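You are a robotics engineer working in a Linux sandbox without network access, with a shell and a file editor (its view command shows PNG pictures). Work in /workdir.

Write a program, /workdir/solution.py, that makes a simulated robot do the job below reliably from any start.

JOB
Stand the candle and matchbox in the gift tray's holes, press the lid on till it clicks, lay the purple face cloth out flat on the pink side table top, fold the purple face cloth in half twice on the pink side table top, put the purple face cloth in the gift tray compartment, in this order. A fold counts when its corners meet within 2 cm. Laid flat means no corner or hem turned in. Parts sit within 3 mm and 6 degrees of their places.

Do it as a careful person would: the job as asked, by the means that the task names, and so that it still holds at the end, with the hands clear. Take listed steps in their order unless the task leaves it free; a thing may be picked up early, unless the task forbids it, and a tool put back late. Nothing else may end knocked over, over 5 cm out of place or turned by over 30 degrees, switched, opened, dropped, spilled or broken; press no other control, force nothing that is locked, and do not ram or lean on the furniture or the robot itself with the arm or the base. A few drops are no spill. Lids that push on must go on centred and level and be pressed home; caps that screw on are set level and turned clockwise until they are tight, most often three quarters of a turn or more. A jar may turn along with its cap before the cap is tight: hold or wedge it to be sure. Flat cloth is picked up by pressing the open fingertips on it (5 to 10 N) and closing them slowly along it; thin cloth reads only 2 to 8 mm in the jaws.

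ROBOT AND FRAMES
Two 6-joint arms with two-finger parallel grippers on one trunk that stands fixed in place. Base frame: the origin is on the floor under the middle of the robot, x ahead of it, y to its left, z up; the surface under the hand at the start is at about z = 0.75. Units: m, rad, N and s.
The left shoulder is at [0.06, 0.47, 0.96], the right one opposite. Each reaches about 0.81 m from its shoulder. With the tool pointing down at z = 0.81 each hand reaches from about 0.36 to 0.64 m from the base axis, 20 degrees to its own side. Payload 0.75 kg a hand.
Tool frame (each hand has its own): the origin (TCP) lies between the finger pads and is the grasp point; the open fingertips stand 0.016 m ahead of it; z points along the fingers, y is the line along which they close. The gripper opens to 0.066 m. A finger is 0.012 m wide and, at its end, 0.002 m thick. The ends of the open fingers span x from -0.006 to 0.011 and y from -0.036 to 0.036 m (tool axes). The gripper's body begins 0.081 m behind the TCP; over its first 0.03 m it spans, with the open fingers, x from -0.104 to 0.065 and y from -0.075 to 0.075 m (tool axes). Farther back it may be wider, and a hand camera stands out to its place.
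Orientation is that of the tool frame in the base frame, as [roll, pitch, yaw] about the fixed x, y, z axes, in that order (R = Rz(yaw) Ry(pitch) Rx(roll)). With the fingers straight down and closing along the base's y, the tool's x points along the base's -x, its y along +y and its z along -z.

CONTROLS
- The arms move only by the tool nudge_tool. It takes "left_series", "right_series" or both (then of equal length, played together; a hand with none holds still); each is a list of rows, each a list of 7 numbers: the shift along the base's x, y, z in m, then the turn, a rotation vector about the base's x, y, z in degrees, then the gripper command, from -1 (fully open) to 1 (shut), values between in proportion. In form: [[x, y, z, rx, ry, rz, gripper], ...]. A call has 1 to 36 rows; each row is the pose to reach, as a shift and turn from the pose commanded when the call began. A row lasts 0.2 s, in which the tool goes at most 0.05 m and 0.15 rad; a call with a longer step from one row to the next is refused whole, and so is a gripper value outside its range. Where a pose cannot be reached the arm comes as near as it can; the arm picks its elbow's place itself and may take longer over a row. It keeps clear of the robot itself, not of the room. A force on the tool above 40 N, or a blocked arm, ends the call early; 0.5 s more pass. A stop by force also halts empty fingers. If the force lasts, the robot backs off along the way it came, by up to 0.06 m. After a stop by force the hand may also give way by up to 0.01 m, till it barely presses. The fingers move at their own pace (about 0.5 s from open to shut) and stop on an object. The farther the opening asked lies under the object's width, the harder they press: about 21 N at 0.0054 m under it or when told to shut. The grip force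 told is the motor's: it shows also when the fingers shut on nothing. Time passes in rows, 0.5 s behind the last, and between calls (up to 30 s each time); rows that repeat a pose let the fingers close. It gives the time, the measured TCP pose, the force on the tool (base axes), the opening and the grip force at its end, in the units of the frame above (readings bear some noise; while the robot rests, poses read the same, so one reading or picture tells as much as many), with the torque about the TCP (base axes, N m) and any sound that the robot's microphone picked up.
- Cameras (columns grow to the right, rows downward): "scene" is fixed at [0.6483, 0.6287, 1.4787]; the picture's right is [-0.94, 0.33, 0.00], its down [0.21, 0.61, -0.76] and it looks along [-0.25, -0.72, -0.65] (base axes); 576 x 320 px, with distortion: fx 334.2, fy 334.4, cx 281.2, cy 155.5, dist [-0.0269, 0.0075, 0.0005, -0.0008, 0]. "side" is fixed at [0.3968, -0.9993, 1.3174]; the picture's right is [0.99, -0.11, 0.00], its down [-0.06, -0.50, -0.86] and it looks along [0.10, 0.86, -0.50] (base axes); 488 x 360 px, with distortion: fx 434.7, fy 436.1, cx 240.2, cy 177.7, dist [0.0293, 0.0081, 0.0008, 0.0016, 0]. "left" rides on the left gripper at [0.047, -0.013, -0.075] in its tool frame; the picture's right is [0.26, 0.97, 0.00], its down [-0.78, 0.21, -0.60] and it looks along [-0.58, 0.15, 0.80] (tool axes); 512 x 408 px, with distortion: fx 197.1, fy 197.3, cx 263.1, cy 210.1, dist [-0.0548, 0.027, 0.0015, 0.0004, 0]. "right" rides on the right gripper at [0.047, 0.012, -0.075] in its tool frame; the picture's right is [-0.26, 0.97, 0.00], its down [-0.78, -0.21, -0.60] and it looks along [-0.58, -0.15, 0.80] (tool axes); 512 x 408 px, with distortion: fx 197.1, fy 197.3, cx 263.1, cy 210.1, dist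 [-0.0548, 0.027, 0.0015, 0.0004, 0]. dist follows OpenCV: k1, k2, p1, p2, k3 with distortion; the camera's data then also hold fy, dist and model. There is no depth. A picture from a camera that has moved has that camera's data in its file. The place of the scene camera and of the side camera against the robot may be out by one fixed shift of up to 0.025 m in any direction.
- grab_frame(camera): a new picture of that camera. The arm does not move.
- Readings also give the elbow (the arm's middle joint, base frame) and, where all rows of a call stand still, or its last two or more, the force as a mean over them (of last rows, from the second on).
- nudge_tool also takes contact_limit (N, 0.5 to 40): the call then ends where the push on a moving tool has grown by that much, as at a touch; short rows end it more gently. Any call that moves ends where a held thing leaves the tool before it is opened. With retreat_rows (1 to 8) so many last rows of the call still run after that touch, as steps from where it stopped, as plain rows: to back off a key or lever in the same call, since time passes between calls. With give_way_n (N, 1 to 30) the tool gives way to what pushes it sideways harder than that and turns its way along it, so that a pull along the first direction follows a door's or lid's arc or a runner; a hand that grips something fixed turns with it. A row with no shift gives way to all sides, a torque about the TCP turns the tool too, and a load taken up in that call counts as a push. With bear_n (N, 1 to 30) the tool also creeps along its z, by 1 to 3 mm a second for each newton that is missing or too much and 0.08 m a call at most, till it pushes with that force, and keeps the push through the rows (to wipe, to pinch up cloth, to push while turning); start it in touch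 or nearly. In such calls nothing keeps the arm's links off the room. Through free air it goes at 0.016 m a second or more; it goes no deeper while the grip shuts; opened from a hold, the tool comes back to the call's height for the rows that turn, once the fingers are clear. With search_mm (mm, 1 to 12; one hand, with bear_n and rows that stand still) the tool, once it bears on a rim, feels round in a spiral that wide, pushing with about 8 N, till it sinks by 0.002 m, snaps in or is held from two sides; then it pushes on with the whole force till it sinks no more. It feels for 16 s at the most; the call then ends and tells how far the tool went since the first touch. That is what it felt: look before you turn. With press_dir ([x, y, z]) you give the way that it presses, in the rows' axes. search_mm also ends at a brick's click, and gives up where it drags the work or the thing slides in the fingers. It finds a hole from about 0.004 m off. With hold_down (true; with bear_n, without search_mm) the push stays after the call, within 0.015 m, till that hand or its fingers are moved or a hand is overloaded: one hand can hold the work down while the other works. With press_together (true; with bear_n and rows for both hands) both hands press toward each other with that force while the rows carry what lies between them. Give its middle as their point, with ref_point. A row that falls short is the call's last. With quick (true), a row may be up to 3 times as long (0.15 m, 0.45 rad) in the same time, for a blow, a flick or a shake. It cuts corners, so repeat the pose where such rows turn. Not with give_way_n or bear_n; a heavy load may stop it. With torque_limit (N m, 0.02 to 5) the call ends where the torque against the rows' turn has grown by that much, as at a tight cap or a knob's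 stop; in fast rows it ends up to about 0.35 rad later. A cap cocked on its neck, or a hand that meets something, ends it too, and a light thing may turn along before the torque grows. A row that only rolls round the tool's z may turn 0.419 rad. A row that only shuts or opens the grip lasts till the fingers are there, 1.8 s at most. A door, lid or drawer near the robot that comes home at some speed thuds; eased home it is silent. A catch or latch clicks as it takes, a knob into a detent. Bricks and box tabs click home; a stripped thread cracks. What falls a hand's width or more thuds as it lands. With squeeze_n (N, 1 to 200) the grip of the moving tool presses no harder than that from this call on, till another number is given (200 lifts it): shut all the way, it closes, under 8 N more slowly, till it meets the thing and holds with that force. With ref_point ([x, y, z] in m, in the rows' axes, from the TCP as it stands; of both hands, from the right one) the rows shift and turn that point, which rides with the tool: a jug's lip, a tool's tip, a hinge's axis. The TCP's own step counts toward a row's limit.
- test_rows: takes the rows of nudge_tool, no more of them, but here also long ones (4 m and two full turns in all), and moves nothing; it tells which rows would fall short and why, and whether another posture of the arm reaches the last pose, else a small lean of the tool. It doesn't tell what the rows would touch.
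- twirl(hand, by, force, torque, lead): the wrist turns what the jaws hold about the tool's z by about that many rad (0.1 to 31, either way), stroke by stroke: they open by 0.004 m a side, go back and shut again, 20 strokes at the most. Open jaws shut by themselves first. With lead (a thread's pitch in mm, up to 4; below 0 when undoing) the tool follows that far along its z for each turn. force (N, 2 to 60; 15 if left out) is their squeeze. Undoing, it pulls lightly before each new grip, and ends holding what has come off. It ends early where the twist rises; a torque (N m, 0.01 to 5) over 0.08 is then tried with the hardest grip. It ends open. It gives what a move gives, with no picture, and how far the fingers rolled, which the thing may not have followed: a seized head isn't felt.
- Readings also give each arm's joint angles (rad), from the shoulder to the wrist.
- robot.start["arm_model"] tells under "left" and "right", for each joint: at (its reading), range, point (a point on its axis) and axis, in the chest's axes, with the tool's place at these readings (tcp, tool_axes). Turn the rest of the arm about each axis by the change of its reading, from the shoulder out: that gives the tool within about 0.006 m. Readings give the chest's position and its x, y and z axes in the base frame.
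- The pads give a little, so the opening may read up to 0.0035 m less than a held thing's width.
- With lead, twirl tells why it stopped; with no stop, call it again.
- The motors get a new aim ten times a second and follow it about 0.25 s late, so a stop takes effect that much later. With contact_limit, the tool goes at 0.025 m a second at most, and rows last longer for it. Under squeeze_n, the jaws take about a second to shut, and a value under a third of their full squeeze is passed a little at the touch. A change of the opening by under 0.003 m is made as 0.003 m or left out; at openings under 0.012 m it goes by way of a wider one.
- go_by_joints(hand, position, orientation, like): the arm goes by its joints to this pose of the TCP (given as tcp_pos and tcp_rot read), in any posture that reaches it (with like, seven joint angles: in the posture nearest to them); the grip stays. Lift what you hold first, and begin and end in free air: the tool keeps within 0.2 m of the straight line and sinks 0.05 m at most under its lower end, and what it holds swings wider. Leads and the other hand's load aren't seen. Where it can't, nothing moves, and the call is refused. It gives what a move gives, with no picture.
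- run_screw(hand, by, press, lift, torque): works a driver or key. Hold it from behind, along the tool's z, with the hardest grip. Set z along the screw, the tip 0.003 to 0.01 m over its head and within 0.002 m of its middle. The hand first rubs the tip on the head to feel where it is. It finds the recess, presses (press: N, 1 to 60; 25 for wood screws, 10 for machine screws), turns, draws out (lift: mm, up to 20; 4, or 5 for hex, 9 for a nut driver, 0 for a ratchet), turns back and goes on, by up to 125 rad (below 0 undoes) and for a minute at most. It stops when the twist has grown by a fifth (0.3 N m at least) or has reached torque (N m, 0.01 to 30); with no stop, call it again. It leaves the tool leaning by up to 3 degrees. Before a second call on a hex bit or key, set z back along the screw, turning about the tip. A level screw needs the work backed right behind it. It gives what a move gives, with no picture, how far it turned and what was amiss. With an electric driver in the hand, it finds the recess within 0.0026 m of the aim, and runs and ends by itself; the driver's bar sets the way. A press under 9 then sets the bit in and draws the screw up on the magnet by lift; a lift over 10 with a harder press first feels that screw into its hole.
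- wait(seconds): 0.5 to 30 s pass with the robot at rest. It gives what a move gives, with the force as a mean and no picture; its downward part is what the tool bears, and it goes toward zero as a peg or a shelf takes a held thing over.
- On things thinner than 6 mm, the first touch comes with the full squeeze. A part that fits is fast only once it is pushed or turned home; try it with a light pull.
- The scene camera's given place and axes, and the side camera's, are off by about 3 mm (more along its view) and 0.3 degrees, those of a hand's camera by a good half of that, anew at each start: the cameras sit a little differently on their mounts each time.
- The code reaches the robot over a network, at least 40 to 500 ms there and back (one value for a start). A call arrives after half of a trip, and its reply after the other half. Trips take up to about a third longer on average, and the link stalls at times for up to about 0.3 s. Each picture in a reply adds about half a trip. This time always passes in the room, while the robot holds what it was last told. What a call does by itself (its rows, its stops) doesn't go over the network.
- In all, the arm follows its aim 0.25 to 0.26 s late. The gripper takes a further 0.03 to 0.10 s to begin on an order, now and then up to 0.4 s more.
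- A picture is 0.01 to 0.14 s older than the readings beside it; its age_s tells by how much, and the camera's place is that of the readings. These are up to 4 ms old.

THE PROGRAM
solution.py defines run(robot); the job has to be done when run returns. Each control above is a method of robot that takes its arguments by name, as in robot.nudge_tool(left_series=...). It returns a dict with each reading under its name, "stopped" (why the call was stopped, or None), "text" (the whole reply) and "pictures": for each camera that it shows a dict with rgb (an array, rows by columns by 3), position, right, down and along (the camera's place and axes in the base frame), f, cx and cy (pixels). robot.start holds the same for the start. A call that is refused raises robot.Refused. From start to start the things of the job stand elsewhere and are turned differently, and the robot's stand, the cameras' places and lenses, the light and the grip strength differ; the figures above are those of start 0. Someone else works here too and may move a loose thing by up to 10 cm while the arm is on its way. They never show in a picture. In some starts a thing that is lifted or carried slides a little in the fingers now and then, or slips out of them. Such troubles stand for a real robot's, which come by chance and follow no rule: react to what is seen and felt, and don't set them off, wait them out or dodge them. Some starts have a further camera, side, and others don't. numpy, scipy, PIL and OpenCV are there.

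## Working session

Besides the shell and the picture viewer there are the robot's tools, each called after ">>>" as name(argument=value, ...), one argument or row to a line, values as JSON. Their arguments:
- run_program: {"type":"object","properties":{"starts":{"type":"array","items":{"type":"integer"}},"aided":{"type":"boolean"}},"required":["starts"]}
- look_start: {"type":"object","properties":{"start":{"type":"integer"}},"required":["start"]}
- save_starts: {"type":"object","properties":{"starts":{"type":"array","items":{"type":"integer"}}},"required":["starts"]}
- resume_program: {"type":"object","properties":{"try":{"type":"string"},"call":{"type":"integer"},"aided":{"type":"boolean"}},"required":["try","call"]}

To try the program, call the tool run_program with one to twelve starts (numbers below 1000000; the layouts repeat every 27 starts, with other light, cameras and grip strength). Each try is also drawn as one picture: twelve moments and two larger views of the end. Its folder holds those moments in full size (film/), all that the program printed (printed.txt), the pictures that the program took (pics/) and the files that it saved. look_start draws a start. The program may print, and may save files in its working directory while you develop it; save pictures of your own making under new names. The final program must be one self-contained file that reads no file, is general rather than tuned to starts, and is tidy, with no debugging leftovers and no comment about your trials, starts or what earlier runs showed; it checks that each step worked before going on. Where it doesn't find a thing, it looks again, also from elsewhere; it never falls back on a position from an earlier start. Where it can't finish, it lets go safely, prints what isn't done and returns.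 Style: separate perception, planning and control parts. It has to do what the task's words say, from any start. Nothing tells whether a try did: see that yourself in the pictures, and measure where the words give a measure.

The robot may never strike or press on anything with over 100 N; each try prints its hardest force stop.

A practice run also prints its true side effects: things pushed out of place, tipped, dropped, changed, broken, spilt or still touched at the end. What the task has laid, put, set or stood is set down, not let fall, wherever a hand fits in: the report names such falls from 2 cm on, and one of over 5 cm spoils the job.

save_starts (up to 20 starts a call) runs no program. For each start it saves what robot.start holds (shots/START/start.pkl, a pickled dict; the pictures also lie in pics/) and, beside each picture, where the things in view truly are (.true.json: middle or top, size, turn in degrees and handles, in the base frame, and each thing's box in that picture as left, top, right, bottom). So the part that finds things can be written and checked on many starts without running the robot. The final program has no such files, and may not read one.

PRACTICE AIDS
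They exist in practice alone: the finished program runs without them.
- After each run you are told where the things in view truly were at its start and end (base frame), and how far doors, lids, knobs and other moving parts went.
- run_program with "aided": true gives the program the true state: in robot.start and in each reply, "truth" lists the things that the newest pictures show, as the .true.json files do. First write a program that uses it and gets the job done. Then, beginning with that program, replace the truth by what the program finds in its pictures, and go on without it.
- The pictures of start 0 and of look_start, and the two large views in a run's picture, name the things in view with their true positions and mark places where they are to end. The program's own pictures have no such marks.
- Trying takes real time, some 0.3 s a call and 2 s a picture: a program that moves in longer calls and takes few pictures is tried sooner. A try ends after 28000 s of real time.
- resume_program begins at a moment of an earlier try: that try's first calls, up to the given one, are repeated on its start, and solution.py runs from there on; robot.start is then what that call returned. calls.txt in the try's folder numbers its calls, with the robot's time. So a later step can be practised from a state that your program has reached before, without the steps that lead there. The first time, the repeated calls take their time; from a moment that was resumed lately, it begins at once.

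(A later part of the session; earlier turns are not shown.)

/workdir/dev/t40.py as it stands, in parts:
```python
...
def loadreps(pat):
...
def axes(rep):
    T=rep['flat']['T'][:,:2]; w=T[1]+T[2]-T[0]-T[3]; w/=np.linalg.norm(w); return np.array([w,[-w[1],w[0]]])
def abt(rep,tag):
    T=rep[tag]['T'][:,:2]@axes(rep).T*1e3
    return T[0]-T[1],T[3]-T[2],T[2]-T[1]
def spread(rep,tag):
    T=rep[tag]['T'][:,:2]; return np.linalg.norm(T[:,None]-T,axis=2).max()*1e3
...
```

>>> run_program(
  starts=[67,68,69,70,71,72,73,74,75,76,77,78],
  aided=true,
)

```text
start 67: the program ran to its end; ended at 756 s after 481 calls; force stops 0; side effects: none; picture: runs/029_start67/film.png
truly, at the start (base frame, m): lavender tin candle middle [0.597, -0.165, 0.776], turned 7.0 degrees; teal matchbox middle [0.432, -0.46, 0.768], turned -12.0 degrees; gold tin lid middle [0.618, -0.264, 0.758], turned -89.0 degrees; purple face cloth middle [0.53, -0.465, 0.771], its own corners [[0.507, -0.391, 0.757], [0.481, -0.494, 0.753], [0.599, -0.588, 0.753], [0.577, -0.368, 0.754]], 33% lying open; pink side table top top [0.533, -0.058, 0.75], turned -90.0 degrees; gift tray compartment top [0.412, -0.141, 0.755], turned -90.0 degrees; wooden gift tray middle [0.412, -0.18, 0.762], turned -90.0 degrees; toy frog middle [0.702, 0.053, 0.814], turned -104.0 degrees
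truly, at the end (base frame, m): lavender tin candle middle [0.597, -0.165, 0.776], turned 7.0 degrees; teal matchbox middle [0.432, -0.46, 0.768], turned -12.0 degrees; gold tin lid middle [0.618, -0.264, 0.758], turned -89.0 degrees; purple face cloth middle [0.404, -0.138, 0.768], its own corners [[0.469, -0.057, 0.758], [0.462, -0.074, 0.764], [0.464, -0.071, 0.769], [0.473, -0.089, 0.783]], 27% lying open; pink side table top top [0.533, -0.058, 0.75], turned -90.0 degrees; gift tray compartment top [0.412, -0.141, 0.755], turned -90.0 degrees; small film bag middle [0.494, 0.506, 0.752]; pink glass bead middle [0.444, 0.567, 0.757], turned -50.0 degrees; steel tweezers middle [0.318, 0.592, 0.754], turned 1.0 degrees; snow globe middle [0.67, 0.475, 0.894], turned -90.0 degrees; white thread spool middle [0.647, 0.402, 0.778], turned -90.0 degrees; wooden gift tray middle [0.412, -0.18, 0.762], turned -90.0 degrees; boxed eraser middle [0.656, 0.356, 0.782], turned -94.0 degrees; clear craft case lid middle [0.681, 0.341, 0.82], turned to -0.0 degrees (shut 0.0, open 170.0); pink bauble middle [0.655, 0.28, 0.785], turned -90.0 degrees; teal mini stamp middle [0.663, 0.399, 0.782], turned -90.0 degrees
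truly, parts that move: clear craft case lid turns from 0 (shut) to 170 (open) degrees: -0 at the start, -0 to -0 on the way, -0 at the end; upper organiser drawer slides from 0 (shut) to 62 (open) mm: 0 at the start, 0 to 0 on the way, 0 at the end; bright pink case lid turns from 0 (shut) to 170 (open) degrees: 0 at the start, 0 to 0 on the way, 0 at the end; pale pink case lid turns from 0 (shut) to 170 (open) degrees: 0 at the start, 0 to 0 on the way, 0 at the end; pink table drawer slides from 0 (shut) to 210 (open) mm: 0 at the start, 0 to 0 on the way, 0 at the end; tweezers leaf turns from 6 (shut) to 0 (open) degrees: -0 at the start, -0 to -0 on the way, -0 at the end
calls 481 real 1736

start 68: the program ran to its end; ended at 805 s after 508 calls; force stops 0; side effects: none; picture: runs/029_start68/film.png
truly, at the start (base frame, m): lavender tin candle middle [0.649, -0.109, 0.776], turned 65.0 degrees; teal matchbox middle [0.323, -0.38, 0.768], turned 130.0 degrees; gold tin lid middle [0.637, -0.201, 0.758], turned 77.0 degrees; purple face cloth middle [0.514, -0.456, 0.771], its own corners [[0.515, -0.375, 0.757], [0.46, -0.462, 0.753], [0.536, -0.597, 0.753], [0.589, -0.377, 0.755]], 34% lying open; pink side table top top [0.533, -0.058, 0.75], turned -90.0 degrees; gift tray compartment top [0.412, -0.141, 0.755], turned -90.0 degrees; wooden gift tray middle [0.412, -0.18, 0.762], turned -90.0 degrees; toy frog middle [0.702, 0.053, 0.814], turned -104.0 degrees; toy mouse middle [0.708, 0.104, 0.803], turned -104.0 degrees; toy duck middle [0.71, 0.138, 0.792], turned -98.0 degrees; toy crab middle [0.698, 0.176, 0.797], turned -98.0 degrees; toy owl middle [0.762, 0.051, 0.846], turned -104.0 degrees; toy pig middle [0.761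, 0.099, 0.847], turned -104.0 degrees; clear display stand middle [0.734, 0.126, 0.783], turned -90.0 degrees; toy lamb middle [0.698, 0.212, 0.796], turned -98.0 degrees
truly, at the end (base frame, m): lavender tin candle middle [0.649, -0.109, 0.776], turned 65.0 degrees; teal matchbox middle [0.323, -0.38, 0.768], turned 130.0 degrees; gold tin lid middle [0.637, -0.201, 0.758], turned 77.0 degrees; purple face cloth middle [0.409, -0.141, 0.768], its own corners [[0.473, -0.068, 0.772], [0.474, -0.073, 0.766], [0.475, -0.078, 0.758], [0.471, -0.08, 0.78]], 26% lying open; pink side table top top [0.533, -0.058, 0.75], turned -90.0 degrees; gift tray compartment top [0.412, -0.141, 0.755], turned -90.0 degrees; small film bag middle [0.494, 0.506, 0.752]; pink glass bead middle [0.444, 0.567, 0.757], turned -50.0 degrees; steel tweezers middle [0.318, 0.592, 0.754], turned 1.0 degrees; snow globe middle [0.67, 0.475, 0.894], turned -90.0 degrees; tweezers leaf middle [0.305, 0.6, 0.755], turned to -0.0 degrees (shut 6.0, open 0.0); white thread spool middle [0.647, 0.402, 0.778], turned -90.0 degrees; boxed eraser middle [0.656, 0.356, 0.782], turned -94.0 degrees; wooden gift tray middle [0.412, -0.18, 0.762], turned -90.0 degrees; clear craft case lid middle [0.681, 0.341, 0.82], turned to -0.0 degrees (shut 0.0, open 170.0); pink bauble middle [0.655, 0.28, 0.785], turned -90.0 degrees
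truly, parts that move: clear craft case lid turns from 0 (shut) to 170 (open) degrees: -0 at the start, -0 to -0 on the way, -0 at the end; upper organiser drawer slides from 0 (shut) to 62 (open) mm: 0 at the start, 0 to 0 on the way, 0 at the end; pale pink case lid turns from 0 (shut) to 170 (open) degrees: 0 at the start, 0 to 0 on the way, 0 at the end; bright pink case lid turns from 0 (shut) to 170 (open) degrees: 0 at the start, 0 to 0 on the way, 0 at the end; lower organiser drawer slides from 0 (shut) to 62 (open) mm: 0 at the start, 0 to 0 on the way, 0 at the end; tweezers leaf turns from 6 (shut) to 0 (open) degrees: -0 at the start, -0 to -0 on the way, -0 at the end; pink table drawer slides from 0 (shut) to 210 (open) mm: 0 at the start, 0 to 0 on the way, 0 at the end
calls 508 real 1859

start 69: the program ran to its end; ended at 846 s after 514 calls; force stops 0; side effects: none; picture: runs/029_start69/film.png
truly, at the start (base frame, m): lavender tin candle middle [0.663, -0.146, 0.776], turned 1.0 degrees; teal matchbox middle [0.371, -0.4, 0.768], turned -13.0 degrees; gold tin lid middle [0.603, -0.279, 0.758], turned -44.0 degrees; purple face cloth middle [0.552, -0.462, 0.77], its own corners [[0.533, -0.394, 0.754], [0.497, -0.489, 0.753], [0.618, -0.602, 0.753], [0.593, -0.352, 0.753]], 37% lying open; pink side table top top [0.533, -0.058, 0.75], turned -90.0 degrees; gift tray compartment top [0.412, -0.141, 0.755], turned -90.0 degrees; wooden gift tray middle [0.412, -0.18, 0.762], turned -90.0 degrees; toy frog middle [0.702, 0.053, 0.814], turned -104.0 degrees
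truly, at the end (base frame, m): lavender tin candle middle [0.663, -0.146, 0.776], turned 1.0 degrees; teal matchbox middle [0.375, -0.373, 0.757], turned -10.0 degrees; gold tin lid middle [0.603, -0.279, 0.758], turned -44.0 degrees; purple face cloth middle [0.405, -0.136, 0.769], its own corners [[0.466, -0.069, 0.765], [0.447, -0.06, 0.764], [0.457, -0.051, 0.758], [0.469, -0.077, 0.769]], 26% lying open; pink side table top top [0.533, -0.058, 0.75], turned -90.0 degrees; gift tray compartment top [0.412, -0.141, 0.755], turned -90.0 degrees; small film bag middle [0.494, 0.506, 0.752]; pink table drawer middle [0.427, 0.387, 0.675], slid to 0.0 (shut 0.0, open 0.21); snow globe middle [0.67, 0.475, 0.894], turned -90.0 degrees; steel tweezers middle [0.318, 0.592, 0.754], turned 1.0 degrees; white thread spool middle [0.647, 0.402, 0.778], turned -90.0 degrees; tweezers leaf middle [0.305, 0.6, 0.755], turned to -0.0 degrees (shut 6.0, open 0.0); boxed eraser middle [0.656, 0.356, 0.782], turned -94.0 degrees; clear craft case lid middle [0.681, 0.341, 0.82], turned to -0.0 degrees (shut 0.0, open 170.0); pink bauble middle [0.655, 0.28, 0.785], turned -90.0 degrees; wooden gift tray middle [0.412, -0.18, 0.762], turned -90.0 degrees
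truly, parts that move: pink table drawer slides from 0 (shut) to 210 (open) mm: 0 at the start, 0 to 0 on the way, 0 at the end; tweezers leaf turns from 6 (shut) to 0 (open) degrees: -0 at the start, -0 to -0 on the way, -0 at the end; clear craft case lid turns from 0 (shut) to 170 (open) degrees: -0 at the start, -0 to -0 on the way, -0 at the end; upper organiser drawer slides from 0 (shut) to 62 (open) mm: 0 at the start, 0 to 0 on the way, 0 at the end; bright pink case lid turns from 0 (shut) to 170 (open) degrees: 0 at the start, 0 to 0 on the way, 0 at the end; pale pink case lid turns from 0 (shut) to 170 (open) degrees: 0 at the start, 0 to 0 on the way, 0 at the end; lower organiser drawer slides from 0 (shut) to 62 (open) mm: 0 at the start, 0 to 0 on the way, 0 at the end
calls 514 real 1960

start 70: the program ran to its end; ended at 1008 s after 521 calls; force stops 0; side effects: none; picture: runs/029_start70/film.png
truly, at the start (base frame, m): lavender tin candle middle [0.594, -0.072, 0.776], turned -84.0 degrees; teal matchbox middle [0.34, -0.372, 0.768], turned 28.0 degrees; gold tin lid middle [0.61, -0.277, 0.758], turned -91.0 degrees; purple face cloth middle [0.614, -0.489, 0.772], its own corners [[0.621, -0.413, 0.753], [0.563, -0.491, 0.753], [0.626, -0.63, 0.753], [0.702, -0.422, 0.754]], 33% lying open; pink side table top top [0.533, -0.058, 0.75], turned -90.0 degrees; gift tray compartment top [0.412, -0.141, 0.755], turned -90.0 degrees; curled wax shaving middle [0.413, 0.597, 0.751], turned 50.0 degrees; curled wax shaving middle [0.415, 0.586, 0.751], turned 45.0 degrees; curled wax shaving middle [0.41, 0.611, 0.751], turned 33.0 degrees; pink glass bead middle [0.444, 0.567, 0.757], turned -50.0 degrees; curled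 wax shaving middle [0.421, 0.58, 0.751], turned 47.0 degrees; curled wax shaving middle [0.402, 0.618, 0.751], turned 21.0 degrees; curled wax shaving middle [0.377, 0.579, 0.751], turned -2.0 degrees; curled wax shaving middle [0.405, 0.567, 0.751], turned 0.0 degrees; curled wax shaving middle [0.388, 0.568, 0.751], turned 105.0 degrees; curled wax shaving middle [0.378, 0.615, 0.751], turned 53.0 degrees
truly, at the end (base frame, m): lavender tin candle middle [0.594, -0.072, 0.776], turned -84.0 degrees; teal matchbox middle [0.34, -0.372, 0.768], turned 28.0 degrees; gold tin lid middle [0.61, -0.277, 0.758], turned -91.0 degrees; purple face cloth middle [0.411, -0.141, 0.769], its own corners [[0.476, -0.08, 0.758], [0.475, -0.08, 0.777], [0.482, -0.071, 0.772], [0.473, -0.082, 0.763]], 26% lying open; pink side table top top [0.533, -0.058, 0.75], turned -90.0 degrees; gift tray compartment top [0.412, -0.141, 0.755], turned -90.0 degrees; small film bag middle [0.493, 0.506, 0.752]; pink table drawer middle [0.427, 0.387, 0.675], slid to 0.0 (shut 0.0, open 0.21); pink glass bead middle [0.444, 0.567, 0.757], turned -50.0 degrees; steel tweezers middle [0.318, 0.592, 0.754], turned 1.0 degrees; snow globe middle [0.669, 0.475, 0.894], turned -90.0 degrees; tweezers leaf middle [0.305, 0.601, 0.755], turned to -0.0 degrees (shut 6.0, open 0.0); white thread spool middle [0.646, 0.402, 0.778], turned -90.0 degrees; boxed eraser middle [0.656, 0.356, 0.782], turned -94.0 degrees; wooden gift tray middle [0.412, -0.18, 0.762], turned -90.0 degrees; clear craft case lid middle [0.681, 0.341, 0.82], turned to -0.0 degrees (shut 0.0, open 170.0)
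truly, parts that move: pink table drawer slides from 0 (shut) to 210 (open) mm: 0 at the start, 0 to 0 on the way, 0 at the end; tweezers leaf turns from 6 (shut) to 0 (open) degrees: -0 at the start, -0 to -0 on the way, -0 at the end; clear craft case lid turns from 0 (shut) to 170 (open) degrees: -0 at the start, -0 to -0 on the way, -0 at the end; upper organiser drawer slides from 0 (shut) to 62 (open) mm: 0 at the start, 0 to 0 on the way, 0 at the end; bright pink case lid turns from 0 (shut) to 170 (open) degrees: 0 at the start, 0 to 0 on the way, 0 at the end; pale pink case lid turns from 0 (shut) to 170 (open) degrees: 0 at the start, 0 to 0 on the way, 0 at the end; lower organiser drawer slides from 0 (shut) to 62 (open) mm: 0 at the start, 0 to 0 on the way, 0 at the end
calls 521 real 2074

start 71: the program ran to its end; ended at 1280 s after 745 calls; force stops 0; side effects: none; picture: runs/029_start71/film.png
truly, at the start (base frame, m): lavender tin candle middle [0.548, -0.247, 0.776], turned -179.0 degrees; teal matchbox middle [0.355, -0.398, 0.768], turned -119.0 degrees; gold tin lid middle [0.586, -0.123, 0.758], turned -67.0 degrees; purple face cloth middle [0.495, -0.488, 0.773], its own corners [[0.477, -0.419, 0.756], [0.457, -0.518, 0.753], [0.565, -0.616, 0.753], [0.517, -0.406, 0.753]], 31% lying open; pink side table top top [0.483, -0.058, 0.75], turned -90.0 degrees; gift tray compartment top [0.362, -0.141, 0.755], turned -90.0 degrees; pink glass bead middle [0.394, 0.567, 0.757], turned -50.0 degrees; green glass bead middle [0.413, 0.587, 0.756], turned -10.0 degrees; purple glass bead middle [0.428, 0.574, 0.756], turned 50.0 degrees; yellow glass bead middle [0.425, 0.609, 0.756], turned -70.0 degrees;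 green resin bow middle [0.394, 0.593, 0.752], turned -110.0 degrees; brown resin bow middle [0.408, 0.61, 0.752], turned -15.0 degrees; cream glass bead middle [0.44, 0.604, 0.755], turned 30.0 degrees; grey glass bead middle [0.424, 0.626, 0.756], turned -90.0 degrees; curled wax shaving middle [0.371, 0.58, 0.751], turned 47.0 degrees; cream glass bead middle [0.406, 0.629, 0.755], turned 10.0 degrees
truly, at the end (base frame, m): lavender tin candle middle [0.548, -0.247, 0.776], turned -179.0 degrees; teal matchbox middle [0.355, -0.398, 0.768], turned -119.0 degrees; gold tin lid middle [0.586, -0.123, 0.758], turned -67.0 degrees; purple face cloth middle [0.355, -0.139, 0.769], its own corners [[0.419, -0.085, 0.768], [0.424, -0.088, 0.771], [0.428, -0.062, 0.758], [0.414, -0.08, 0.765]], 28% lying open; pink side table top top [0.483, -0.058, 0.75], turned -90.0 degrees; gift tray compartment top [0.362, -0.141, 0.755], turned -90.0 degrees; small film bag middle [0.444, 0.506, 0.752]; steel tweezers middle [0.268, 0.592, 0.754], turned 1.0 degrees; snow globe middle [0.62, 0.475, 0.894], turned -90.0 degrees; tweezers leaf middle [0.255, 0.6, 0.755], turned to -0.0 degrees (shut 6.0, open 0.0); white thread spool middle [0.597, 0.402, 0.778], turned -90.0 degrees; wooden gift tray middle [0.362, -0.18, 0.762], turned -90.0 degrees; boxed eraser middle [0.606, 0.356, 0.782], turned -94.0 degrees; clear craft case lid middle [0.631, 0.341, 0.82], turned to -0.0 degrees (shut 0.0, open 170.0); pink bauble middle [0.605, 0.28, 0.785], turned -90.0 degrees; teal mini stamp middle [0.613, 0.399, 0.782], turned -90.0 degrees
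truly, parts that move: tweezers leaf turns from 6 (shut) to 0 (open) degrees: -0 at the start, -0 to -0 on the way, -0 at the end; clear craft case lid turns from 0 (shut) to 170 (open) degrees: -0 at the start, -0 to -0 on the way, -0 at the end; upper organiser drawer slides from 0 (shut) to 62 (open) mm: 0 at the start, 0 to 0 on the way, 0 at the end; bright pink case lid turns from 0 (shut) to 170 (open) degrees: 0 at the start, 0 to 0 on the way, 0 at the end; pale pink case lid turns from 0 (shut) to 170 (open) degrees: 0 at the start, 0 to 0 on the way, 0 at the end; lower organiser drawer slides from 0 (shut) to 62 (open) mm: 0 at the start, 0 to 0 on the way, 0 at the end; pink table drawer slides from 0 (shut) to 210 (open) mm: 0 at the start, 0 to 0 on the way, 0 at the end
calls 745 real 2755

start 72: the program ran to its end; ended at 1071 s after 575 calls; force stops 0; side effects: none; picture: runs/029_start72/film.png
truly, at the start (base frame, m): lavender tin candle middle [0.615, -0.088, 0.776], turned 7.0 degrees; teal matchbox middle [0.627, -0.298, 0.768], turned 114.0 degrees; gold tin lid middle [0.604, -0.207, 0.758], turned 0.0 degrees; purple face cloth middle [0.515, -0.473, 0.771], its own corners [[0.521, -0.395, 0.753], [0.464, -0.477, 0.753], [0.53, -0.614, 0.753], [0.598, -0.395, 0.754]], 34% lying open; pink side table top top [0.533, -0.058, 0.75], turned -90.0 degrees; gift tray compartment top [0.412, -0.141, 0.755], turned -90.0 degrees; curled wax shaving middle [0.402, 0.618, 0.751], turned 21.0 degrees; curled wax shaving middle [0.41, 0.611, 0.751], turned 33.0 degrees; curled wax shaving middle [0.378, 0.615, 0.751], turned 53.0 degrees; curled wax shaving middle [0.413, 0.597, 0.751], turned 50.0 degrees; curled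 wax shaving middle [0.387, 0.631, 0.751], turned 26.0 degrees; candle tin middle [0.337, 0.639, 0.763], turned -90.0 degrees; curled wax shaving middle [0.415, 0.586, 0.751], turned 45.0 degrees; curled wax shaving middle [0.409, 0.63, 0.751], turned 43.0 degrees; curled wax shaving middle [0.374, 0.627, 0.751], turned 78.0 degrees; curled wax shaving middle [0.377, 0.579, 0.751], turned -2.0 degrees
truly, at the end (base frame, m): lavender tin candle middle [0.615, -0.088, 0.776], turned 7.0 degrees; teal matchbox middle [0.627, -0.298, 0.768], turned 114.0 degrees; gold tin lid middle [0.604, -0.207, 0.758], turned 0.0 degrees; purple face cloth middle [0.41, -0.135, 0.768], its own corners [[0.487, -0.088, 0.779], [0.479, -0.07, 0.761], [0.474, -0.069, 0.765], [0.48, -0.074, 0.766]], 27% lying open; pink side table top top [0.533, -0.058, 0.75], turned -90.0 degrees; gift tray compartment top [0.412, -0.141, 0.755], turned -90.0 degrees; small film bag middle [0.493, 0.506, 0.752]; pink table drawer middle [0.427, 0.387, 0.675], slid to 0.0 (shut 0.0, open 0.21); pink glass bead middle [0.444, 0.567, 0.757], turned -50.0 degrees; snow globe middle [0.669, 0.475, 0.894], turned -90.0 degrees; steel tweezers middle [0.318, 0.592, 0.754], turned 1.0 degrees; white thread spool middle [0.646, 0.402, 0.778], turned -90.0 degrees; tweezers leaf middle [0.305, 0.601, 0.755], turned to -0.0 degrees (shut 6.0, open 0.0); wooden gift tray middle [0.412, -0.18, 0.762], turned -90.0 degrees; boxed eraser middle [0.656, 0.356, 0.782], turned -94.0 degrees; clear craft case lid middle [0.681, 0.341, 0.82], turned to -0.0 degrees (shut 0.0, open 170.0)
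truly, parts that move: pink table drawer slides from 0 (shut) to 210 (open) mm: 0 at the start, 0 to 0 on the way, 0 at the end; tweezers leaf turns from 6 (shut) to 0 (open) degrees: -0 at the start, -0 to -0 on the way, -0 at the end; clear craft case lid turns from 0 (shut) to 170 (open) degrees: -0 at the start, -0 to -0 on the way, -0 at the end; upper organiser drawer slides from 0 (shut) to 62 (open) mm: 0 at the start, 0 to 0 on the way, 0 at the end; bright pink case lid turns from 0 (shut) to 170 (open) degrees: 0 at the start, 0 to 0 on the way, 0 at the end; pale pink case lid turns from 0 (shut) to 170 (open) degrees: 0 at the start, 0 to 0 on the way, 0 at the end
calls 575 real 2227

start 73: the program ran to its end; ended at 798 s after 472 calls; force stops 0; side effects: none; picture: runs/029_start73/film.png
truly, at the start (base frame, m): lavender tin candle middle [0.594, -0.069, 0.776], turned -102.0 degrees; teal matchbox middle [0.342, -0.371, 0.768], turned 27.0 degrees; gold tin lid middle [0.43, -0.407, 0.758], turned 90.0 degrees; purple face cloth middle [0.564, -0.435, 0.771], its own corners [[0.564, -0.357, 0.753], [0.51, -0.441, 0.753], [0.59, -0.574, 0.753], [0.64, -0.352, 0.754]], 34% lying open; pink side table top top [0.533, -0.058, 0.75], turned -90.0 degrees; gift tray compartment top [0.412, -0.141, 0.755], turned -90.0 degrees; pink glass bead middle [0.444, 0.567, 0.757], turned -50.0 degrees; curled wax shaving middle [0.415, 0.586, 0.751], turned 45.0 degrees; curled wax shaving middle [0.405, 0.567, 0.751], turned 0.0 degrees; curled wax shaving middle [0.421, 0.58, 0.751], turned 47.0 degrees; curled wax shaving middle [0.413, 0.597, 0.751], turned 50.0 degrees; curled wax shaving middle [0.388, 0.568, 0.751],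 turned 105.0 degrees; curled wax shaving middle [0.419, 0.566, 0.751], turned 38.0 degrees; curled wax shaving middle [0.377, 0.579, 0.751], turned -2.0 degrees; curled wax shaving middle [0.379, 0.568, 0.751], turned 81.0 degrees; curled wax shaving middle [0.41, 0.611, 0.751], turned 33.0 degrees
truly, at the end (base frame, m): lavender tin candle middle [0.594, -0.069, 0.776], turned -102.0 degrees; teal matchbox middle [0.342, -0.371, 0.768], turned 27.0 degrees; gold tin lid middle [0.43, -0.407, 0.758], turned 90.0 degrees; purple face cloth middle [0.409, -0.135, 0.767], its own corners [[0.474, -0.068, 0.766], [0.476, -0.069, 0.771], [0.483, -0.083, 0.778], [0.473, -0.068, 0.76]], 26% lying open; pink side table top top [0.533, -0.058, 0.75], turned -90.0 degrees; gift tray compartment top [0.412, -0.141, 0.755], turned -90.0 degrees; small film bag middle [0.493, 0.506, 0.752]; pink glass bead middle [0.444, 0.567, 0.757], turned -50.0 degrees; snow globe middle [0.669, 0.475, 0.894], turned -90.0 degrees; white thread spool middle [0.646, 0.402, 0.778], turned -90.0 degrees; boxed eraser middle [0.656, 0.356, 0.782], turned -94.0 degrees; wooden gift tray middle [0.412, -0.18, 0.762], turned -90.0 degrees; clear craft case lid middle [0.681, 0.341, 0.82], turned to -0.0 degrees (shut 0.0, open 170.0); pink bauble middle [0.655, 0.28, 0.785], turned -90.0 degrees; teal mini stamp middle [0.663, 0.399, 0.782], turned -90.0 degrees; upper organiser drawer middle [0.666, 0.477, 0.816], slid to 0.0 (shut 0.0, open 0.062)
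truly, parts that move: clear craft case lid turns from 0 (shut) to 170 (open) degrees: -0 at the start, -0 to -0 on the way, -0 at the end; upper organiser drawer slides from 0 (shut) to 62 (open) mm: 0 at the start, 0 to 0 on the way, 0 at the end; pale pink case lid turns from 0 (shut) to 170 (open) degrees: 0 at the start, 0 to 0 on the way, 0 at the end; bright pink case lid turns from 0 (shut) to 170 (open) degrees: 0 at the start, 0 to 0 on the way, 0 at the end; lower organiser drawer slides from 0 (shut) to 62 (open) mm: 0 at the start, 0 to 0 on the way, 0 at the end; pink table drawer slides from 0 (shut) to 210 (open) mm: 0 at the start, 0 to 0 on the way, 0 at the end; tweezers leaf turns from 6 (shut) to 0 (open) degrees: -0 at the start, -0 to -0 on the way, -0 at the end
calls 472 real 1841

start 74: the program ran to its end; ended at 738 s after 468 calls; force stops 0; side effects: none; picture: runs/029_start74/film.png
truly, at the start (base frame, m): lavender tin candle middle [0.539, -0.08, 0.776], turned -169.0 degrees; teal matchbox middle [0.388, -0.494, 0.768], turned -29.0 degrees; gold tin lid middle [0.527, -0.295, 0.758], turned -174.0 degrees; purple face cloth middle [0.484, -0.473, 0.771], its own corners [[0.472, -0.391, 0.756], [0.439, -0.481, 0.753], [0.559, -0.587, 0.753], [0.542, -0.376, 0.754]], 32% lying open; pink side table top top [0.483, -0.058, 0.75], turned -90.0 degrees; gift tray compartment top [0.362, -0.141, 0.755], turned -90.0 degrees; green paint tube cap middle [0.608, 0.579, 0.911], turned 178.0 degrees; pink fragrance oil bottle cap middle [0.633, 0.632, 0.958], turned -90.0 degrees; dropper bottle cap middle [0.611, 0.682, 0.948], turned -90.0 degrees; yellow fragrance oil bottle cap middle [0.601, 0.722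, 0.962], turned -90.0 degrees; pink fragrance oil bottle middle [0.633, 0.632, 0.931], turned -90.0 degrees; dropper bottle middle [0.611, 0.682, 0.92], turned -90.0 degrees; green paint tube middle [0.64, 0.578, 0.907], turned 178.0 degrees; yellow fragrance oil bottle middle [0.601, 0.722, 0.933], turned -90.0 degrees; snow globe middle [0.62, 0.475, 0.894], turned -90.0 degrees; alcohol bottle cap middle [0.652, 0.683, 0.988], turned -90.0 degrees
truly, at the end (base frame, m): lavender tin candle middle [0.539, -0.08, 0.776], turned -169.0 degrees; teal matchbox middle [0.388, -0.494, 0.768], turned -29.0 degrees; gold tin lid middle [0.527, -0.295, 0.758], turned -174.0 degrees; purple face cloth middle [0.448, 0.086, 0.763], its own corners [[0.511, 0.147, 0.753], [0.517, 0.136, 0.78], [0.514, 0.162, 0.763], [0.509, 0.149, 0.759]], 28% lying open; pink side table top top [0.483, -0.058, 0.75], turned -90.0 degrees; gift tray compartment top [0.362, -0.141, 0.755], turned -90.0 degrees; wooden gift tray middle [0.362, -0.18, 0.762], turned -90.0 degrees; toy frog middle [0.652, 0.053, 0.814], turned -104.0 degrees; toy mouse middle [0.658, 0.104, 0.803], turned -104.0 degrees; toy crab middle [0.648, 0.176, 0.797], turned -98.0 degrees; toy pig middle [0.711, 0.099, 0.847], turned -104.0 degrees; toy chick middle [0.712, 0.148, 0.847], turned -104.0 degrees; toy owl middle [0.712, 0.051, 0.846], turned -104.0 degrees; toy duck middle [0.66, 0.138, 0.792], turned -98.0 degrees; toy lamb middle [0.648, 0.212, 0.796], turned -98.0 degrees; toy bear middle [0.711, 0.199, 0.848], turned -104.0 degrees
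truly, parts that move: pink table drawer slides from 0 (shut) to 210 (open) mm: 0 at the start, 0 to 0 on the way, 0 at the end; tweezers leaf turns from 6 (shut) to 0 (open) degrees: -0 at the start, -0 to -0 on the way, -0 at the end; clear craft case lid turns from 0 (shut) to 170 (open) degrees: -0 at the start, -0 to -0 on the way, -0 at the end; bright pink case lid turns from 0 (shut) to 170 (open) degrees: 0 at the start, 0 to 0 on the way, 0 at the end; pale pink case lid turns from 0 (shut) to 170 (open) degrees: 0 at the start, 0 to 0 on the way, 0 at the end
calls 468 real 1759

start 75: the program ran to its end; ended at 548 s after 346 calls; force stops 0; side effects: none; picture: runs/029_start75/film.png
truly, at the start (base frame, m): lavender tin candle middle [0.667, -0.186, 0.776], turned 136.0 degrees; teal matchbox middle [0.421, -0.473, 0.768], turned -77.0 degrees; gold tin lid middle [0.574, -0.276, 0.758], turned 77.0 degrees; purple face cloth middle [0.618, -0.431, 0.772], its own corners [[0.62, -0.35, 0.755], [0.569, -0.438, 0.753], [0.639, -0.57, 0.753], [0.694, -0.356, 0.756]], 33% lying open; pink side table top top [0.533, -0.058, 0.75], turned -90.0 degrees; gift tray compartment top [0.412, -0.141, 0.755], turned -90.0 degrees; wooden gift tray middle [0.412, -0.18, 0.762], turned -90.0 degrees; toy frog middle [0.702, 0.053, 0.814], turned -104.0 degrees; toy mouse middle [0.708, 0.104, 0.803], turned -104.0 degrees; toy duck middle [0.71, 0.138, 0.792], turned -98.0 degrees; toy crab middle [0.698, 0.176, 0.797], turned -98.0 degrees; toy owl middle [0.762, 0.051, 0.846], turned -104.0 degrees; toy pig middle [0.761, 0.099, 0.847], turned -104.0 degrees; toy lamb middle [0.698, 0.212, 0.796], turned -98.0 degrees; clear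 display stand middle [0.734, 0.126, 0.783], turned -90.0 degrees; pink bauble middle [0.655, 0.28, 0.785], turned -90.0 degrees
truly, at the end (base frame, m): lavender tin candle middle [0.667, -0.186, 0.776], turned 136.0 degrees; teal matchbox middle [0.421, -0.473, 0.768], turned -77.0 degrees; gold tin lid middle [0.574, -0.276, 0.758], turned 77.0 degrees; purple face cloth middle [0.519, 0.137, 0.757], its own corners [[0.58, 0.273, 0.761], [0.585, 0.268, 0.759], [0.582, -0.001, 0.761], [0.583, 0.02, 0.778]], 50% lying open; pink side table top top [0.533, -0.058, 0.75], turned -90.0 degrees; gift tray compartment top [0.412, -0.141, 0.755], turned -90.0 degrees; wooden gift tray middle [0.412, -0.18, 0.762], turned -90.0 degrees; toy crab middle [0.698, 0.176, 0.797], turned -98.0 degrees; toy frog middle [0.702, 0.053, 0.814], turned -104.0 degrees; bright pink case lid middle [0.718, 0.296, 0.847], turned to 0.0 degrees (shut 0.0, open 170.0); toy mouse middle [0.708, 0.104, 0.803], turned -104.0 degrees; toy lamb middle [0.698, 0.212, 0.796], turned -98.0 degrees; pink bauble middle [0.655, 0.28, 0.785], turned -90.0 degrees; toy chick middle [0.762, 0.148, 0.847], turned -104.0 degrees; toy bear middle [0.761, 0.199, 0.848], turned -104.0 degrees; toy duck middle [0.71, 0.138, 0.792], turned -98.0 degrees
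truly, parts that move: clear craft case lid turns from 0 (shut) to 170 (open) degrees: -0 at the start, -0 to -0 on the way, -0 at the end; upper organiser drawer slides from 0 (shut) to 62 (open) mm: 0 at the start, 0 to 0 on the way, 0 at the end; pale pink case lid turns from 0 (shut) to 170 (open) degrees: 0 at the start, 0 to 0 on the way, 0 at the end; bright pink case lid turns from 0 (shut) to 170 (open) degrees: 0 at the start, 0 to 0 on the way, 0 at the end; tweezers leaf turns from 6 (shut) to 0 (open) degrees: -0 at the start, -0 to -0 on the way, -0 at the end; pink table drawer slides from 0 (shut) to 210 (open) mm: 0 at the start, 0 to 0 on the way, 0 at the end
calls 346 real 1266

start 76: the program ran to its end; ended at 775 s after 494 calls; force stops 0; side effects: none; picture: runs/029_start76/film.png
truly, at the start (base frame, m): lavender tin candle middle [0.574, -0.143, 0.776], turned -25.0 degrees; teal matchbox middle [0.619, -0.243, 0.768], turned 100.0 degrees; gold tin lid middle [0.396, -0.371, 0.758], turned -177.0 degrees; purple face cloth middle [0.537, -0.473, 0.771], its own corners [[0.537, -0.395, 0.753], [0.484, -0.482, 0.753], [0.572, -0.611, 0.753], [0.607, -0.388, 0.754]], 33% lying open; pink side table top top [0.533, -0.058, 0.75], turned -90.0 degrees; gift tray compartment top [0.412, -0.141, 0.755], turned -90.0 degrees; wooden gift tray middle [0.412, -0.18, 0.762], turned -90.0 degrees; toy frog middle [0.702, 0.053, 0.814], turned -104.0 degrees; toy mouse middle [0.708, 0.104, 0.803], turned -104.0 degrees; toy duck middle [0.71, 0.138, 0.792], turned -98.0 degrees; toy crab middle [0.698, 0.176, 0.797], turned -98.0 degrees; toy owl middle [0.762, 0.051, 0.846], turned -104.0 degrees; toy lamb middle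 [0.698, 0.212, 0.796], turned -98.0 degrees; toy pig middle [0.761, 0.099, 0.847], turned -104.0 degrees; clear display stand middle [0.734, 0.126, 0.783], turned -90.0 degrees; pink bauble middle [0.655, 0.28, 0.785], turned -90.0 degrees
truly, at the end (base frame, m): lavender tin candle middle [0.574, -0.143, 0.776], turned -25.0 degrees; teal matchbox middle [0.619, -0.243, 0.768], turned 100.0 degrees; gold tin lid middle [0.396, -0.371, 0.758], turned -177.0 degrees; purple face cloth middle [0.416, -0.136, 0.768], its own corners [[0.483, -0.08, 0.777], [0.473, -0.064, 0.76], [0.477, -0.065, 0.766], [0.48, -0.067, 0.776]], 26% lying open; pink side table top top [0.533, -0.058, 0.75], turned -90.0 degrees; gift tray compartment top [0.412, -0.141, 0.755], turned -90.0 degrees; small film bag middle [0.493, 0.506, 0.752]; pink glass bead middle [0.444, 0.567, 0.757], turned -50.0 degrees; snow globe middle [0.669, 0.475, 0.894], turned -90.0 degrees; white thread spool middle [0.646, 0.402, 0.778], turned -90.0 degrees; boxed eraser middle [0.656, 0.356, 0.782], turned -94.0 degrees; clear craft case lid middle [0.681, 0.341, 0.82], turned to -0.0 degrees (shut 0.0, open 170.0); wooden gift tray middle [0.412, -0.18, 0.762], turned -90.0 degrees; pink bauble middle [0.655, 0.28, 0.785], turned -90.0 degrees; teal mini stamp middle [0.663, 0.399, 0.782], turned -90.0 degrees; upper organiser drawer middle [0.666, 0.477, 0.816], slid to 0.0 (shut 0.0, open 0.062)
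truly, parts that move: clear craft case lid turns from 0 (shut) to 170 (open) degrees: -0 at the start, -0 to -0 on the way, -0 at the end; upper organiser drawer slides from 0 (shut) to 62 (open) mm: 0 at the start, 0 to 0 on the way, 0 at the end; pale pink case lid turns from 0 (shut) to 170 (open) degrees: 0 at the start, 0 to 0 on the way, 0 at the end; bright pink case lid turns from 0 (shut) to 170 (open) degrees: 0 at the start, 0 to 0 on the way, 0 at the end; lower organiser drawer slides from 0 (shut) to 62 (open) mm: 0 at the start, 0 to 0 on the way, 0 at the end; pink table drawer slides from 0 (shut) to 210 (open) mm: 0 at the start, 0 to 0 on the way, 0 at the end; tweezers leaf turns from 6 (shut) to 0 (open) degrees: -0 at the start, -0 to -0 on the way, -0 at the end
calls 494 real 1744

start 77: the program ran to its end; ended at 703 s after 424 calls; force stops 0; side effects: none; picture: runs/029_start77/film.png
truly, at the start (base frame, m): lavender tin candle middle [0.589, -0.076, 0.776], turned 167.0 degrees; teal matchbox middle [0.372, -0.411, 0.768], turned 11.0 degrees; gold tin lid middle [0.41, -0.492, 0.758], turned 53.0 degrees; purple face cloth middle [0.604, -0.504, 0.771], its own corners [[0.591, -0.429, 0.753], [0.551, -0.522, 0.753], [0.65, -0.639, 0.753], [0.669, -0.407, 0.755]], 35% lying open; pink side table top top [0.533, -0.058, 0.75], turned -90.0 degrees; gift tray compartment top [0.412, -0.141, 0.755], turned -90.0 degrees; pink glass bead middle [0.444, 0.567, 0.757], turned -50.0 degrees; curled wax shaving middle [0.405, 0.567, 0.751], turned 0.0 degrees; curled wax shaving middle [0.415, 0.586, 0.751], turned 45.0 degrees; curled wax shaving middle [0.419, 0.566, 0.751], turned 38.0 degrees; curled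 wax shaving middle [0.421, 0.58, 0.751], turned 47.0 degrees; curled wax shaving middle [0.388, 0.568, 0.751], turned 105.0 degrees; curled wax shaving middle [0.413, 0.597, 0.751], turned 50.0 degrees; curled wax shaving middle [0.379, 0.568, 0.751], turned 81.0 degrees; curled wax shaving middle [0.377, 0.579, 0.751], turned -2.0 degrees; curled wax shaving middle [0.41, 0.611, 0.751], turned 33.0 degrees
truly, at the end (base frame, m): lavender tin candle middle [0.59, -0.075, 0.776], turned 167.0 degrees; teal matchbox middle [0.372, -0.411, 0.768], turned 11.0 degrees; gold tin lid middle [0.41, -0.492, 0.758], turned 53.0 degrees; purple face cloth middle [0.406, -0.134, 0.769], its own corners [[0.477, -0.077, 0.768], [0.471, -0.075, 0.775], [0.47, -0.066, 0.759], [0.468, -0.066, 0.764]], 25% lying open; pink side table top top [0.533, -0.058, 0.75], turned -90.0 degrees; gift tray compartment top [0.412, -0.141, 0.755], turned -90.0 degrees; small film bag middle [0.493, 0.506, 0.752]; pink glass bead middle [0.444, 0.567, 0.757], turned -50.0 degrees; steel tweezers middle [0.318, 0.592, 0.754], turned 1.0 degrees; snow globe middle [0.669, 0.475, 0.894], turned -90.0 degrees; tweezers leaf middle [0.305, 0.601, 0.755], turned to -0.0 degrees (shut 6.0, open 0.0); white thread spool middle [0.646, 0.402, 0.778], turned -90.0 degrees; boxed eraser middle [0.656, 0.356, 0.782], turned -94.0 degrees; wooden gift tray middle [0.412, -0.18, 0.762], turned -90.0 degrees; clear craft case lid middle [0.681, 0.341, 0.82], turned to -0.0 degrees (shut 0.0, open 170.0); pink bauble middle [0.655, 0.28, 0.785], turned -90.0 degrees
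truly, parts that move: tweezers leaf turns from 6 (shut) to 0 (open) degrees: -0 at the start, -0 to -0 on the way, -0 at the end; clear craft case lid turns from 0 (shut) to 170 (open) degrees: -0 at the start, -0 to -0 on the way, -0 at the end; upper organiser drawer slides from 0 (shut) to 62 (open) mm: 0 at the start, 0 to 0 on the way, 0 at the end; bright pink case lid turns from 0 (shut) to 170 (open) degrees: 0 at the start, 0 to 0 on the way, 0 at the end; pale pink case lid turns from 0 (shut) to 170 (open) degrees: 0 at the start, 0 to 0 on the way, 0 at the end; pink table drawer slides from 0 (shut) to 210 (open) mm: 0 at the start, 0 to 0 on the way, 0 at the end
calls 424 real 1575

start 78: the program ran to its end; ended at 696 s after 417 calls; force stops 0; side effects: none; picture: runs/029_start78/film.png
truly, at the start (base frame, m): lavender tin candle middle [0.663, -0.263, 0.776], turned -5.0 degrees; teal matchbox middle [0.351, -0.375, 0.768], turned -17.0 degrees; gold tin lid middle [0.609, -0.164, 0.758], turned 172.0 degrees; purple face cloth middle [0.567, -0.481, 0.773], its own corners [[0.568, -0.404, 0.756], [0.523, -0.492, 0.753], [0.6, -0.618, 0.753], [0.642, -0.401, 0.754]], 32% lying open; pink side table top top [0.533, -0.058, 0.75], turned -90.0 degrees; gift tray compartment top [0.412, -0.141, 0.755], turned -90.0 degrees; wooden gift tray middle [0.412, -0.18, 0.762], turned -90.0 degrees; toy frog middle [0.702, 0.053, 0.814], turned -104.0 degrees
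truly, at the end (base frame, m): lavender tin candle middle [0.663, -0.263, 0.776], turned -5.0 degrees; teal matchbox middle [0.351, -0.375, 0.768], turned -17.0 degrees; gold tin lid middle [0.609, -0.164, 0.758], turned 172.0 degrees; purple face cloth middle [0.408, -0.145, 0.769], its own corners [[0.474, -0.091, 0.758], [0.464, -0.072, 0.774], [0.482, -0.073, 0.772], [0.471, -0.088, 0.763]], 27% lying open; pink side table top top [0.533, -0.058, 0.75], turned -90.0 degrees; gift tray compartment top [0.412, -0.141, 0.755], turned -90.0 degrees; small film bag middle [0.493, 0.506, 0.752]; snow globe middle [0.669, 0.475, 0.894], turned -90.0 degrees; wooden gift tray middle [0.412, -0.18, 0.762], turned -90.0 degrees; white thread spool middle [0.646, 0.402, 0.778], turned -90.0 degrees; boxed eraser middle [0.656, 0.356, 0.782], turned -94.0 degrees; clear craft case lid middle [0.681, 0.341, 0.82], turned to -0.0 degrees (shut 0.0, open 170.0); pink bauble middle [0.655, 0.28, 0.785], turned -90.0 degrees; teal mini stamp middle [0.663, 0.399, 0.782], turned -90.0 degrees; upper organiser drawer middle [0.666, 0.477, 0.816], slid to 0.0 (shut 0.0, open 0.062); candle tin middle [0.337, 0.639, 0.763], turned -90.0 degrees
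truly, parts that move: clear craft case lid turns from 0 (shut) to 170 (open) degrees: -0 at the start, -0 to -0 on the way, -0 at the end; upper organiser drawer slides from 0 (shut) to 62 (open) mm: 0 at the start, 0 to 0 on the way, 0 at the end; pale pink case lid turns from 0 (shut) to 170 (open) degrees: 0 at the start, 0 to 0 on the way, 0 at the end; bright pink case lid turns from 0 (shut) to 170 (open) degrees: 0 at the start, 0 to 0 on the way, 0 at the end; pink table drawer slides from 0 (shut) to 210 (open) mm: 0 at the start, 0 to 0 on the way, 0 at the end; tweezers leaf turns from 6 (shut) to 0 (open) degrees: -0 at the start, -0 to -0 on the way, -0 at the end
calls 417 real 1564
```

```bash
cd /workdir; cat > dev/t63.py <<'E'
import sys; sys.path.insert(0,'/workdir/dev')
from t40 import *
f=lambda v:'['+' '.join('%3d'%round(x) for x in v)+']'
reps=[r for p in sys.argv[1:] for r in loadreps(p)]
G={}
for r in sorted(reps,key=lambda r:r['flat']['p'].get('TILT',0)):
    fl=r['flat']; p=fl['p']; s='%d.%d n%3d t%2d'%(fl['start'],fl['rep'],fl['n'],p.get('TILT',0)*1e3)
    P=lambda tag:(lambda q:(q-q[2])[[0,1,3]].ravel())(r[tag]['T'][:,:2]@axes(r).T*1e3)
    if 'first' in r: A,B,_=abt(r,'first'); s+=' '+f(np.r_[A,B])+('' if r['first']['box'] is not None else 'NO'); G.setdefault('first',[]).append(np.r_[A,B])
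    if 'second' in r:
        s+=' |'+f(P('second'))+' %d'%spread(r,'second')+('' if r['second']['box'] is not None else 'NO')
        if spread(r,'second')<60: G.setdefault('second %s'%p.get('TILT'),[]).append(P('second'))
    for tag in ('side','slide'):
        if tag in r: s+=' %d'%spread(r,tag)+('' if r[tag]['box'] is not None else 'NO')
    if 'pack' in r:
        s+=' |%d %d w%2d '%(p['PACK_DEPTH']*1e3,p['PACK_PIN'],r['pack lifted']['widths'][0]*1e3 if 'pack lifted' in r else 0)+f(P('pack')-P('slide'))+' %d'%spread(r,'pack')+('' if r['pack']['box'] is not None else 'NO')
        for k in ('PACK_DEPTH','PACK_PIN'): G.setdefault('%s %s'%(k,p[k]),[]).append(P('pack')-P('slide'))
    print(s)
for k in sorted(G): print(k,len(G[k]),np.mean(G[k],0),np.std(G[k],0))
E
python3 dev/t63.py '029*'
```

```text
67.0 n 48 t-2 [  4  19  -6  -1] |[  2  -4  -2  -9  -1  -1] 9 9 9 |58 0 w11 [  0   5   1   6  -2   4] 6
67.2 n401 t-2 [ -3  10  -7  -3] |[ -1   0   3 -18  -3  -4] 18 18 18 |52 1 w10 [ -4 -14   1 -14  -3 -13] 32
68.1 n289 t-2 [  4  21  -4  -6] |[ -3  -3  -4 -12  -4  -5] 12 12 11 |58 1 w13 [ -1   6   0   5  -2   3] 9
69.0 n 74 t-2 [-11  12  -8   0] |[  0  -7   8 -17  -6   0] 21 21 20 |52 1 w12 [  0  -2   5  -4  -1   0] 27
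69.2 n432 t-2 [  1  12  -6  -1] |[  9 -14   5 -13  -6  -1] 19 19 19 |58 1 w10 [  0  -3   7 -11  -4  -6] 28
70.1 n274 t-2 [-13   6  -7  -1] |[ -9  -4   2 -20  -4  -2] 20 20 19 |52 1 w12 [  1  -2   6  -6   1  -5] 26
71.0 n119 t-2 [ -5  14   8  -1] |[ 11   0   6 -10  11  -2] 11 12 11 |58 0 w11 [  3  -5   8  -6   2  -5] 21
71.2 n664 t-2 [ -7  14  -9  -8] |[ -8  -8  -6 -10  -9  -5] 11 10 10 |58 1 w10 [ -3 -15  -1 -16  -6 -13] 26
72.1 n236 t-2 [  7  21   8  -6] |[ 13 -20   8 -17   8  -6] 23 23 24 |58 0 w11 [  1   0   5 -11   1  -1] 31
73.0 n 46 t-2 [ -3  12  -2  -3] |[  3  -5  -1 -18  -1  -2] 18 18 18 |58 0 w12 [  0   2   3   3   0   1] 15
73.2 n394 t-2 [ -5  11  -1   3] |[  1  -1   3 -15  -1   1] 16 15 15 |52 0 w12 [  2  -1   5  -2   3  -1] 18
74.1 n252 t-2 [ -5  13  -1  -4] |[ -6  -2   1 -15   0  -5] 15 16 15 |52 1 w12 [  2   1   3   1   2   0] 15
75.0 n 89 t-2 [ -8  15 -11   0] |[  1 -252   9 -267 -11   0] 268NO
75.2 n322 t-2 [  1  21  -5   5] |[ -3 -248  -4 -269  -5   5] 274NO
76.1 n230 t-2 [ -9  11  -7   7] |[ -2   2   6  -7  -7   7] 19 19 19 |52 1 w12 [  1  -1   4  -5   2  -6] 20
77.0 n 70 t-2 [ -6   8  -4  -1] |[  2  -1   7 -15  -1  -1] 16 16 17 |52 1 w12 [ -1   3  -1   4  -1   0] 15
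77.2 n348 t-2 [  1   9  -2  -1] |[  6  -7   0  -7  -2   1] 11 11 11 |58 0 w10 [  1  -5   2  -3   0  -2] 14
78.1 n185 t-2 [  6  24   5  -8] |[  7 -14  -3  -7   0  -1] 15 16 17 |52 1 w10 [ -1 -12   4 -16  -3  -8] 28
67.1 n198 t 5 [  2  11   5   0] |[  9   7   4  -5   5   0] 13 13 13 |58 0 w15 [  7  -7  11 -10   4  -7] 23
68.0 n150 t 5 [ -3  11  -7   5] |[ -7   8  -8  -6  -4   5] 14 14 15 |52 0 w10 [  1 -12   9 -15  -2  -9] 22
68.2 n428 t 5 [ -2   3  -5   6] |[ -2  10  -7  -1  -2   6] 12 11 12 |52 1 w13 [  0   0   3  -1   0  -1] 12
69.1 n230 t 5 [  0  15  -5   5] |[  6   3   1  -5  -5   5] 11 12 13 |58 1 w12 [  2  -5   5  -6   1  -6] 15
70.0 n 71 t 5 [ -4  10   0  -1] |[  5   7  -2  -3   4  -2] 12 12 12 |58 0 w12 [  6  -3  11  -3   2  -4] 12
70.2 n443 t 5 [ 11   5  -3   1] |[  4  12 -11   4  -4   1] 16 16 15 |52 0 w12 [  2  -3   8  -3   1  -3] 14
71.1 n320 t 5 [  3  15  -8   0] |[ -3   5  -5  -3  -2   0] 8 9 9 |52 1 w13 [ -2   2   3   1  -1  -1] 11
72.0 n 72 t 5 [  1  15 -12  -2] |[  8  -2   3 -10  -6   2] 15 14 17 |58 1 w12 [ -1   2   1   1  -1  -1] 17
72.2 n498 t 5 [-10  10  -8   4] |[  1  -2   3 -18  -5   3] 22 23 22 |52 0 w12 [  0  -2   4   0   0  -2] 23
73.1 n251 t 5 [  0  20  -4  -2] |[  1   2   0  -1  -4   1] 5 5 5 |58 0 w10 [ -2 -16   1 -16  -1 -15] 17
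74.0 n 48 t 5 [-10  17   0   0] |[  5   4   6  -3   1   0] 7 7 7 |52 1 w11 [ -2  -1   3  -6  -1  -3] 14
74.2 n420 t 5 [ -4  12  -8   0] |[  5  15   6 -11  -1   2] 26 26NO
75.1 n181 t 5 [  2  12  -8  -3] |[  6 -10   4 -15  -5  -2] 15 16 16 |52 0 w11 [ -3   3   3   0  -2   1] 19
76.0 n 73 t 5 [  7  16  -4  -2] |[  7   6   8  -4  -3   0] 12 12 12 |58 1 w16 [-12   8  -4   2  -2   1] 21
76.2 n413 t 5 [  0  12   1   0] |[  5  -3  -1 -15   3   0] 15 15 14 |52 1 w12 [  2  -1   8  -2   1  -1] 18
77.1 n256 t 5 [  0  14  -8   2] |[-24 -255 -24 -269  -8   2] 272NO
78.0 n 48 t 5 [  0  11  -6  -4] |[ -1  -3  -1 -15  -4  -3] 14 15 16 |58 0 w11 [ -1   3   2   3   0   3] 13
78.2 n340 t 5 [ 28  25  -7   0] |[  9   9 -21  18  -2  -1] 30 28 26 |52 1 w12 [  0   8   6  -1  -1   3] 21
PACK_DEPTH 0.052 17 [-0.1 -2.   4.4 -4.  -0.2 -2.9] [1.8 5.6 2.5 5.7 1.7 4. ]
PACK_DEPTH 0.058 15 [ 0.1 -2.1  3.5 -4.1 -0.5 -3.2] [4.1 6.8 4.3 7.1 2.4 5.5]
PACK_PIN False 14 [ 1.2 -2.9  5.3 -4.   0.5 -2.9] [2.6 5.7 3.5 6.4 1.8 4.9]
PACK_PIN True 18 [-1.  -1.4  3.  -4.  -1.  -3.2] [3.  6.5 3.1 6.3 2.1 4.6]
first 36 [-0.9 13.5 -4.1 -0.6] [7.3 4.9 4.8 3.6]
second -0.002 16 [  1.6  -5.4   2.1 -13.   -1.6  -1.7] [6.2 5.9 4.4 4.2 4.9 3.1]
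second 0.005 17 [ 3.3  4.1 -1.1 -5.5 -2.   1. ] [4.4 6.2 7.1 8.3 3.3 2.5]
```

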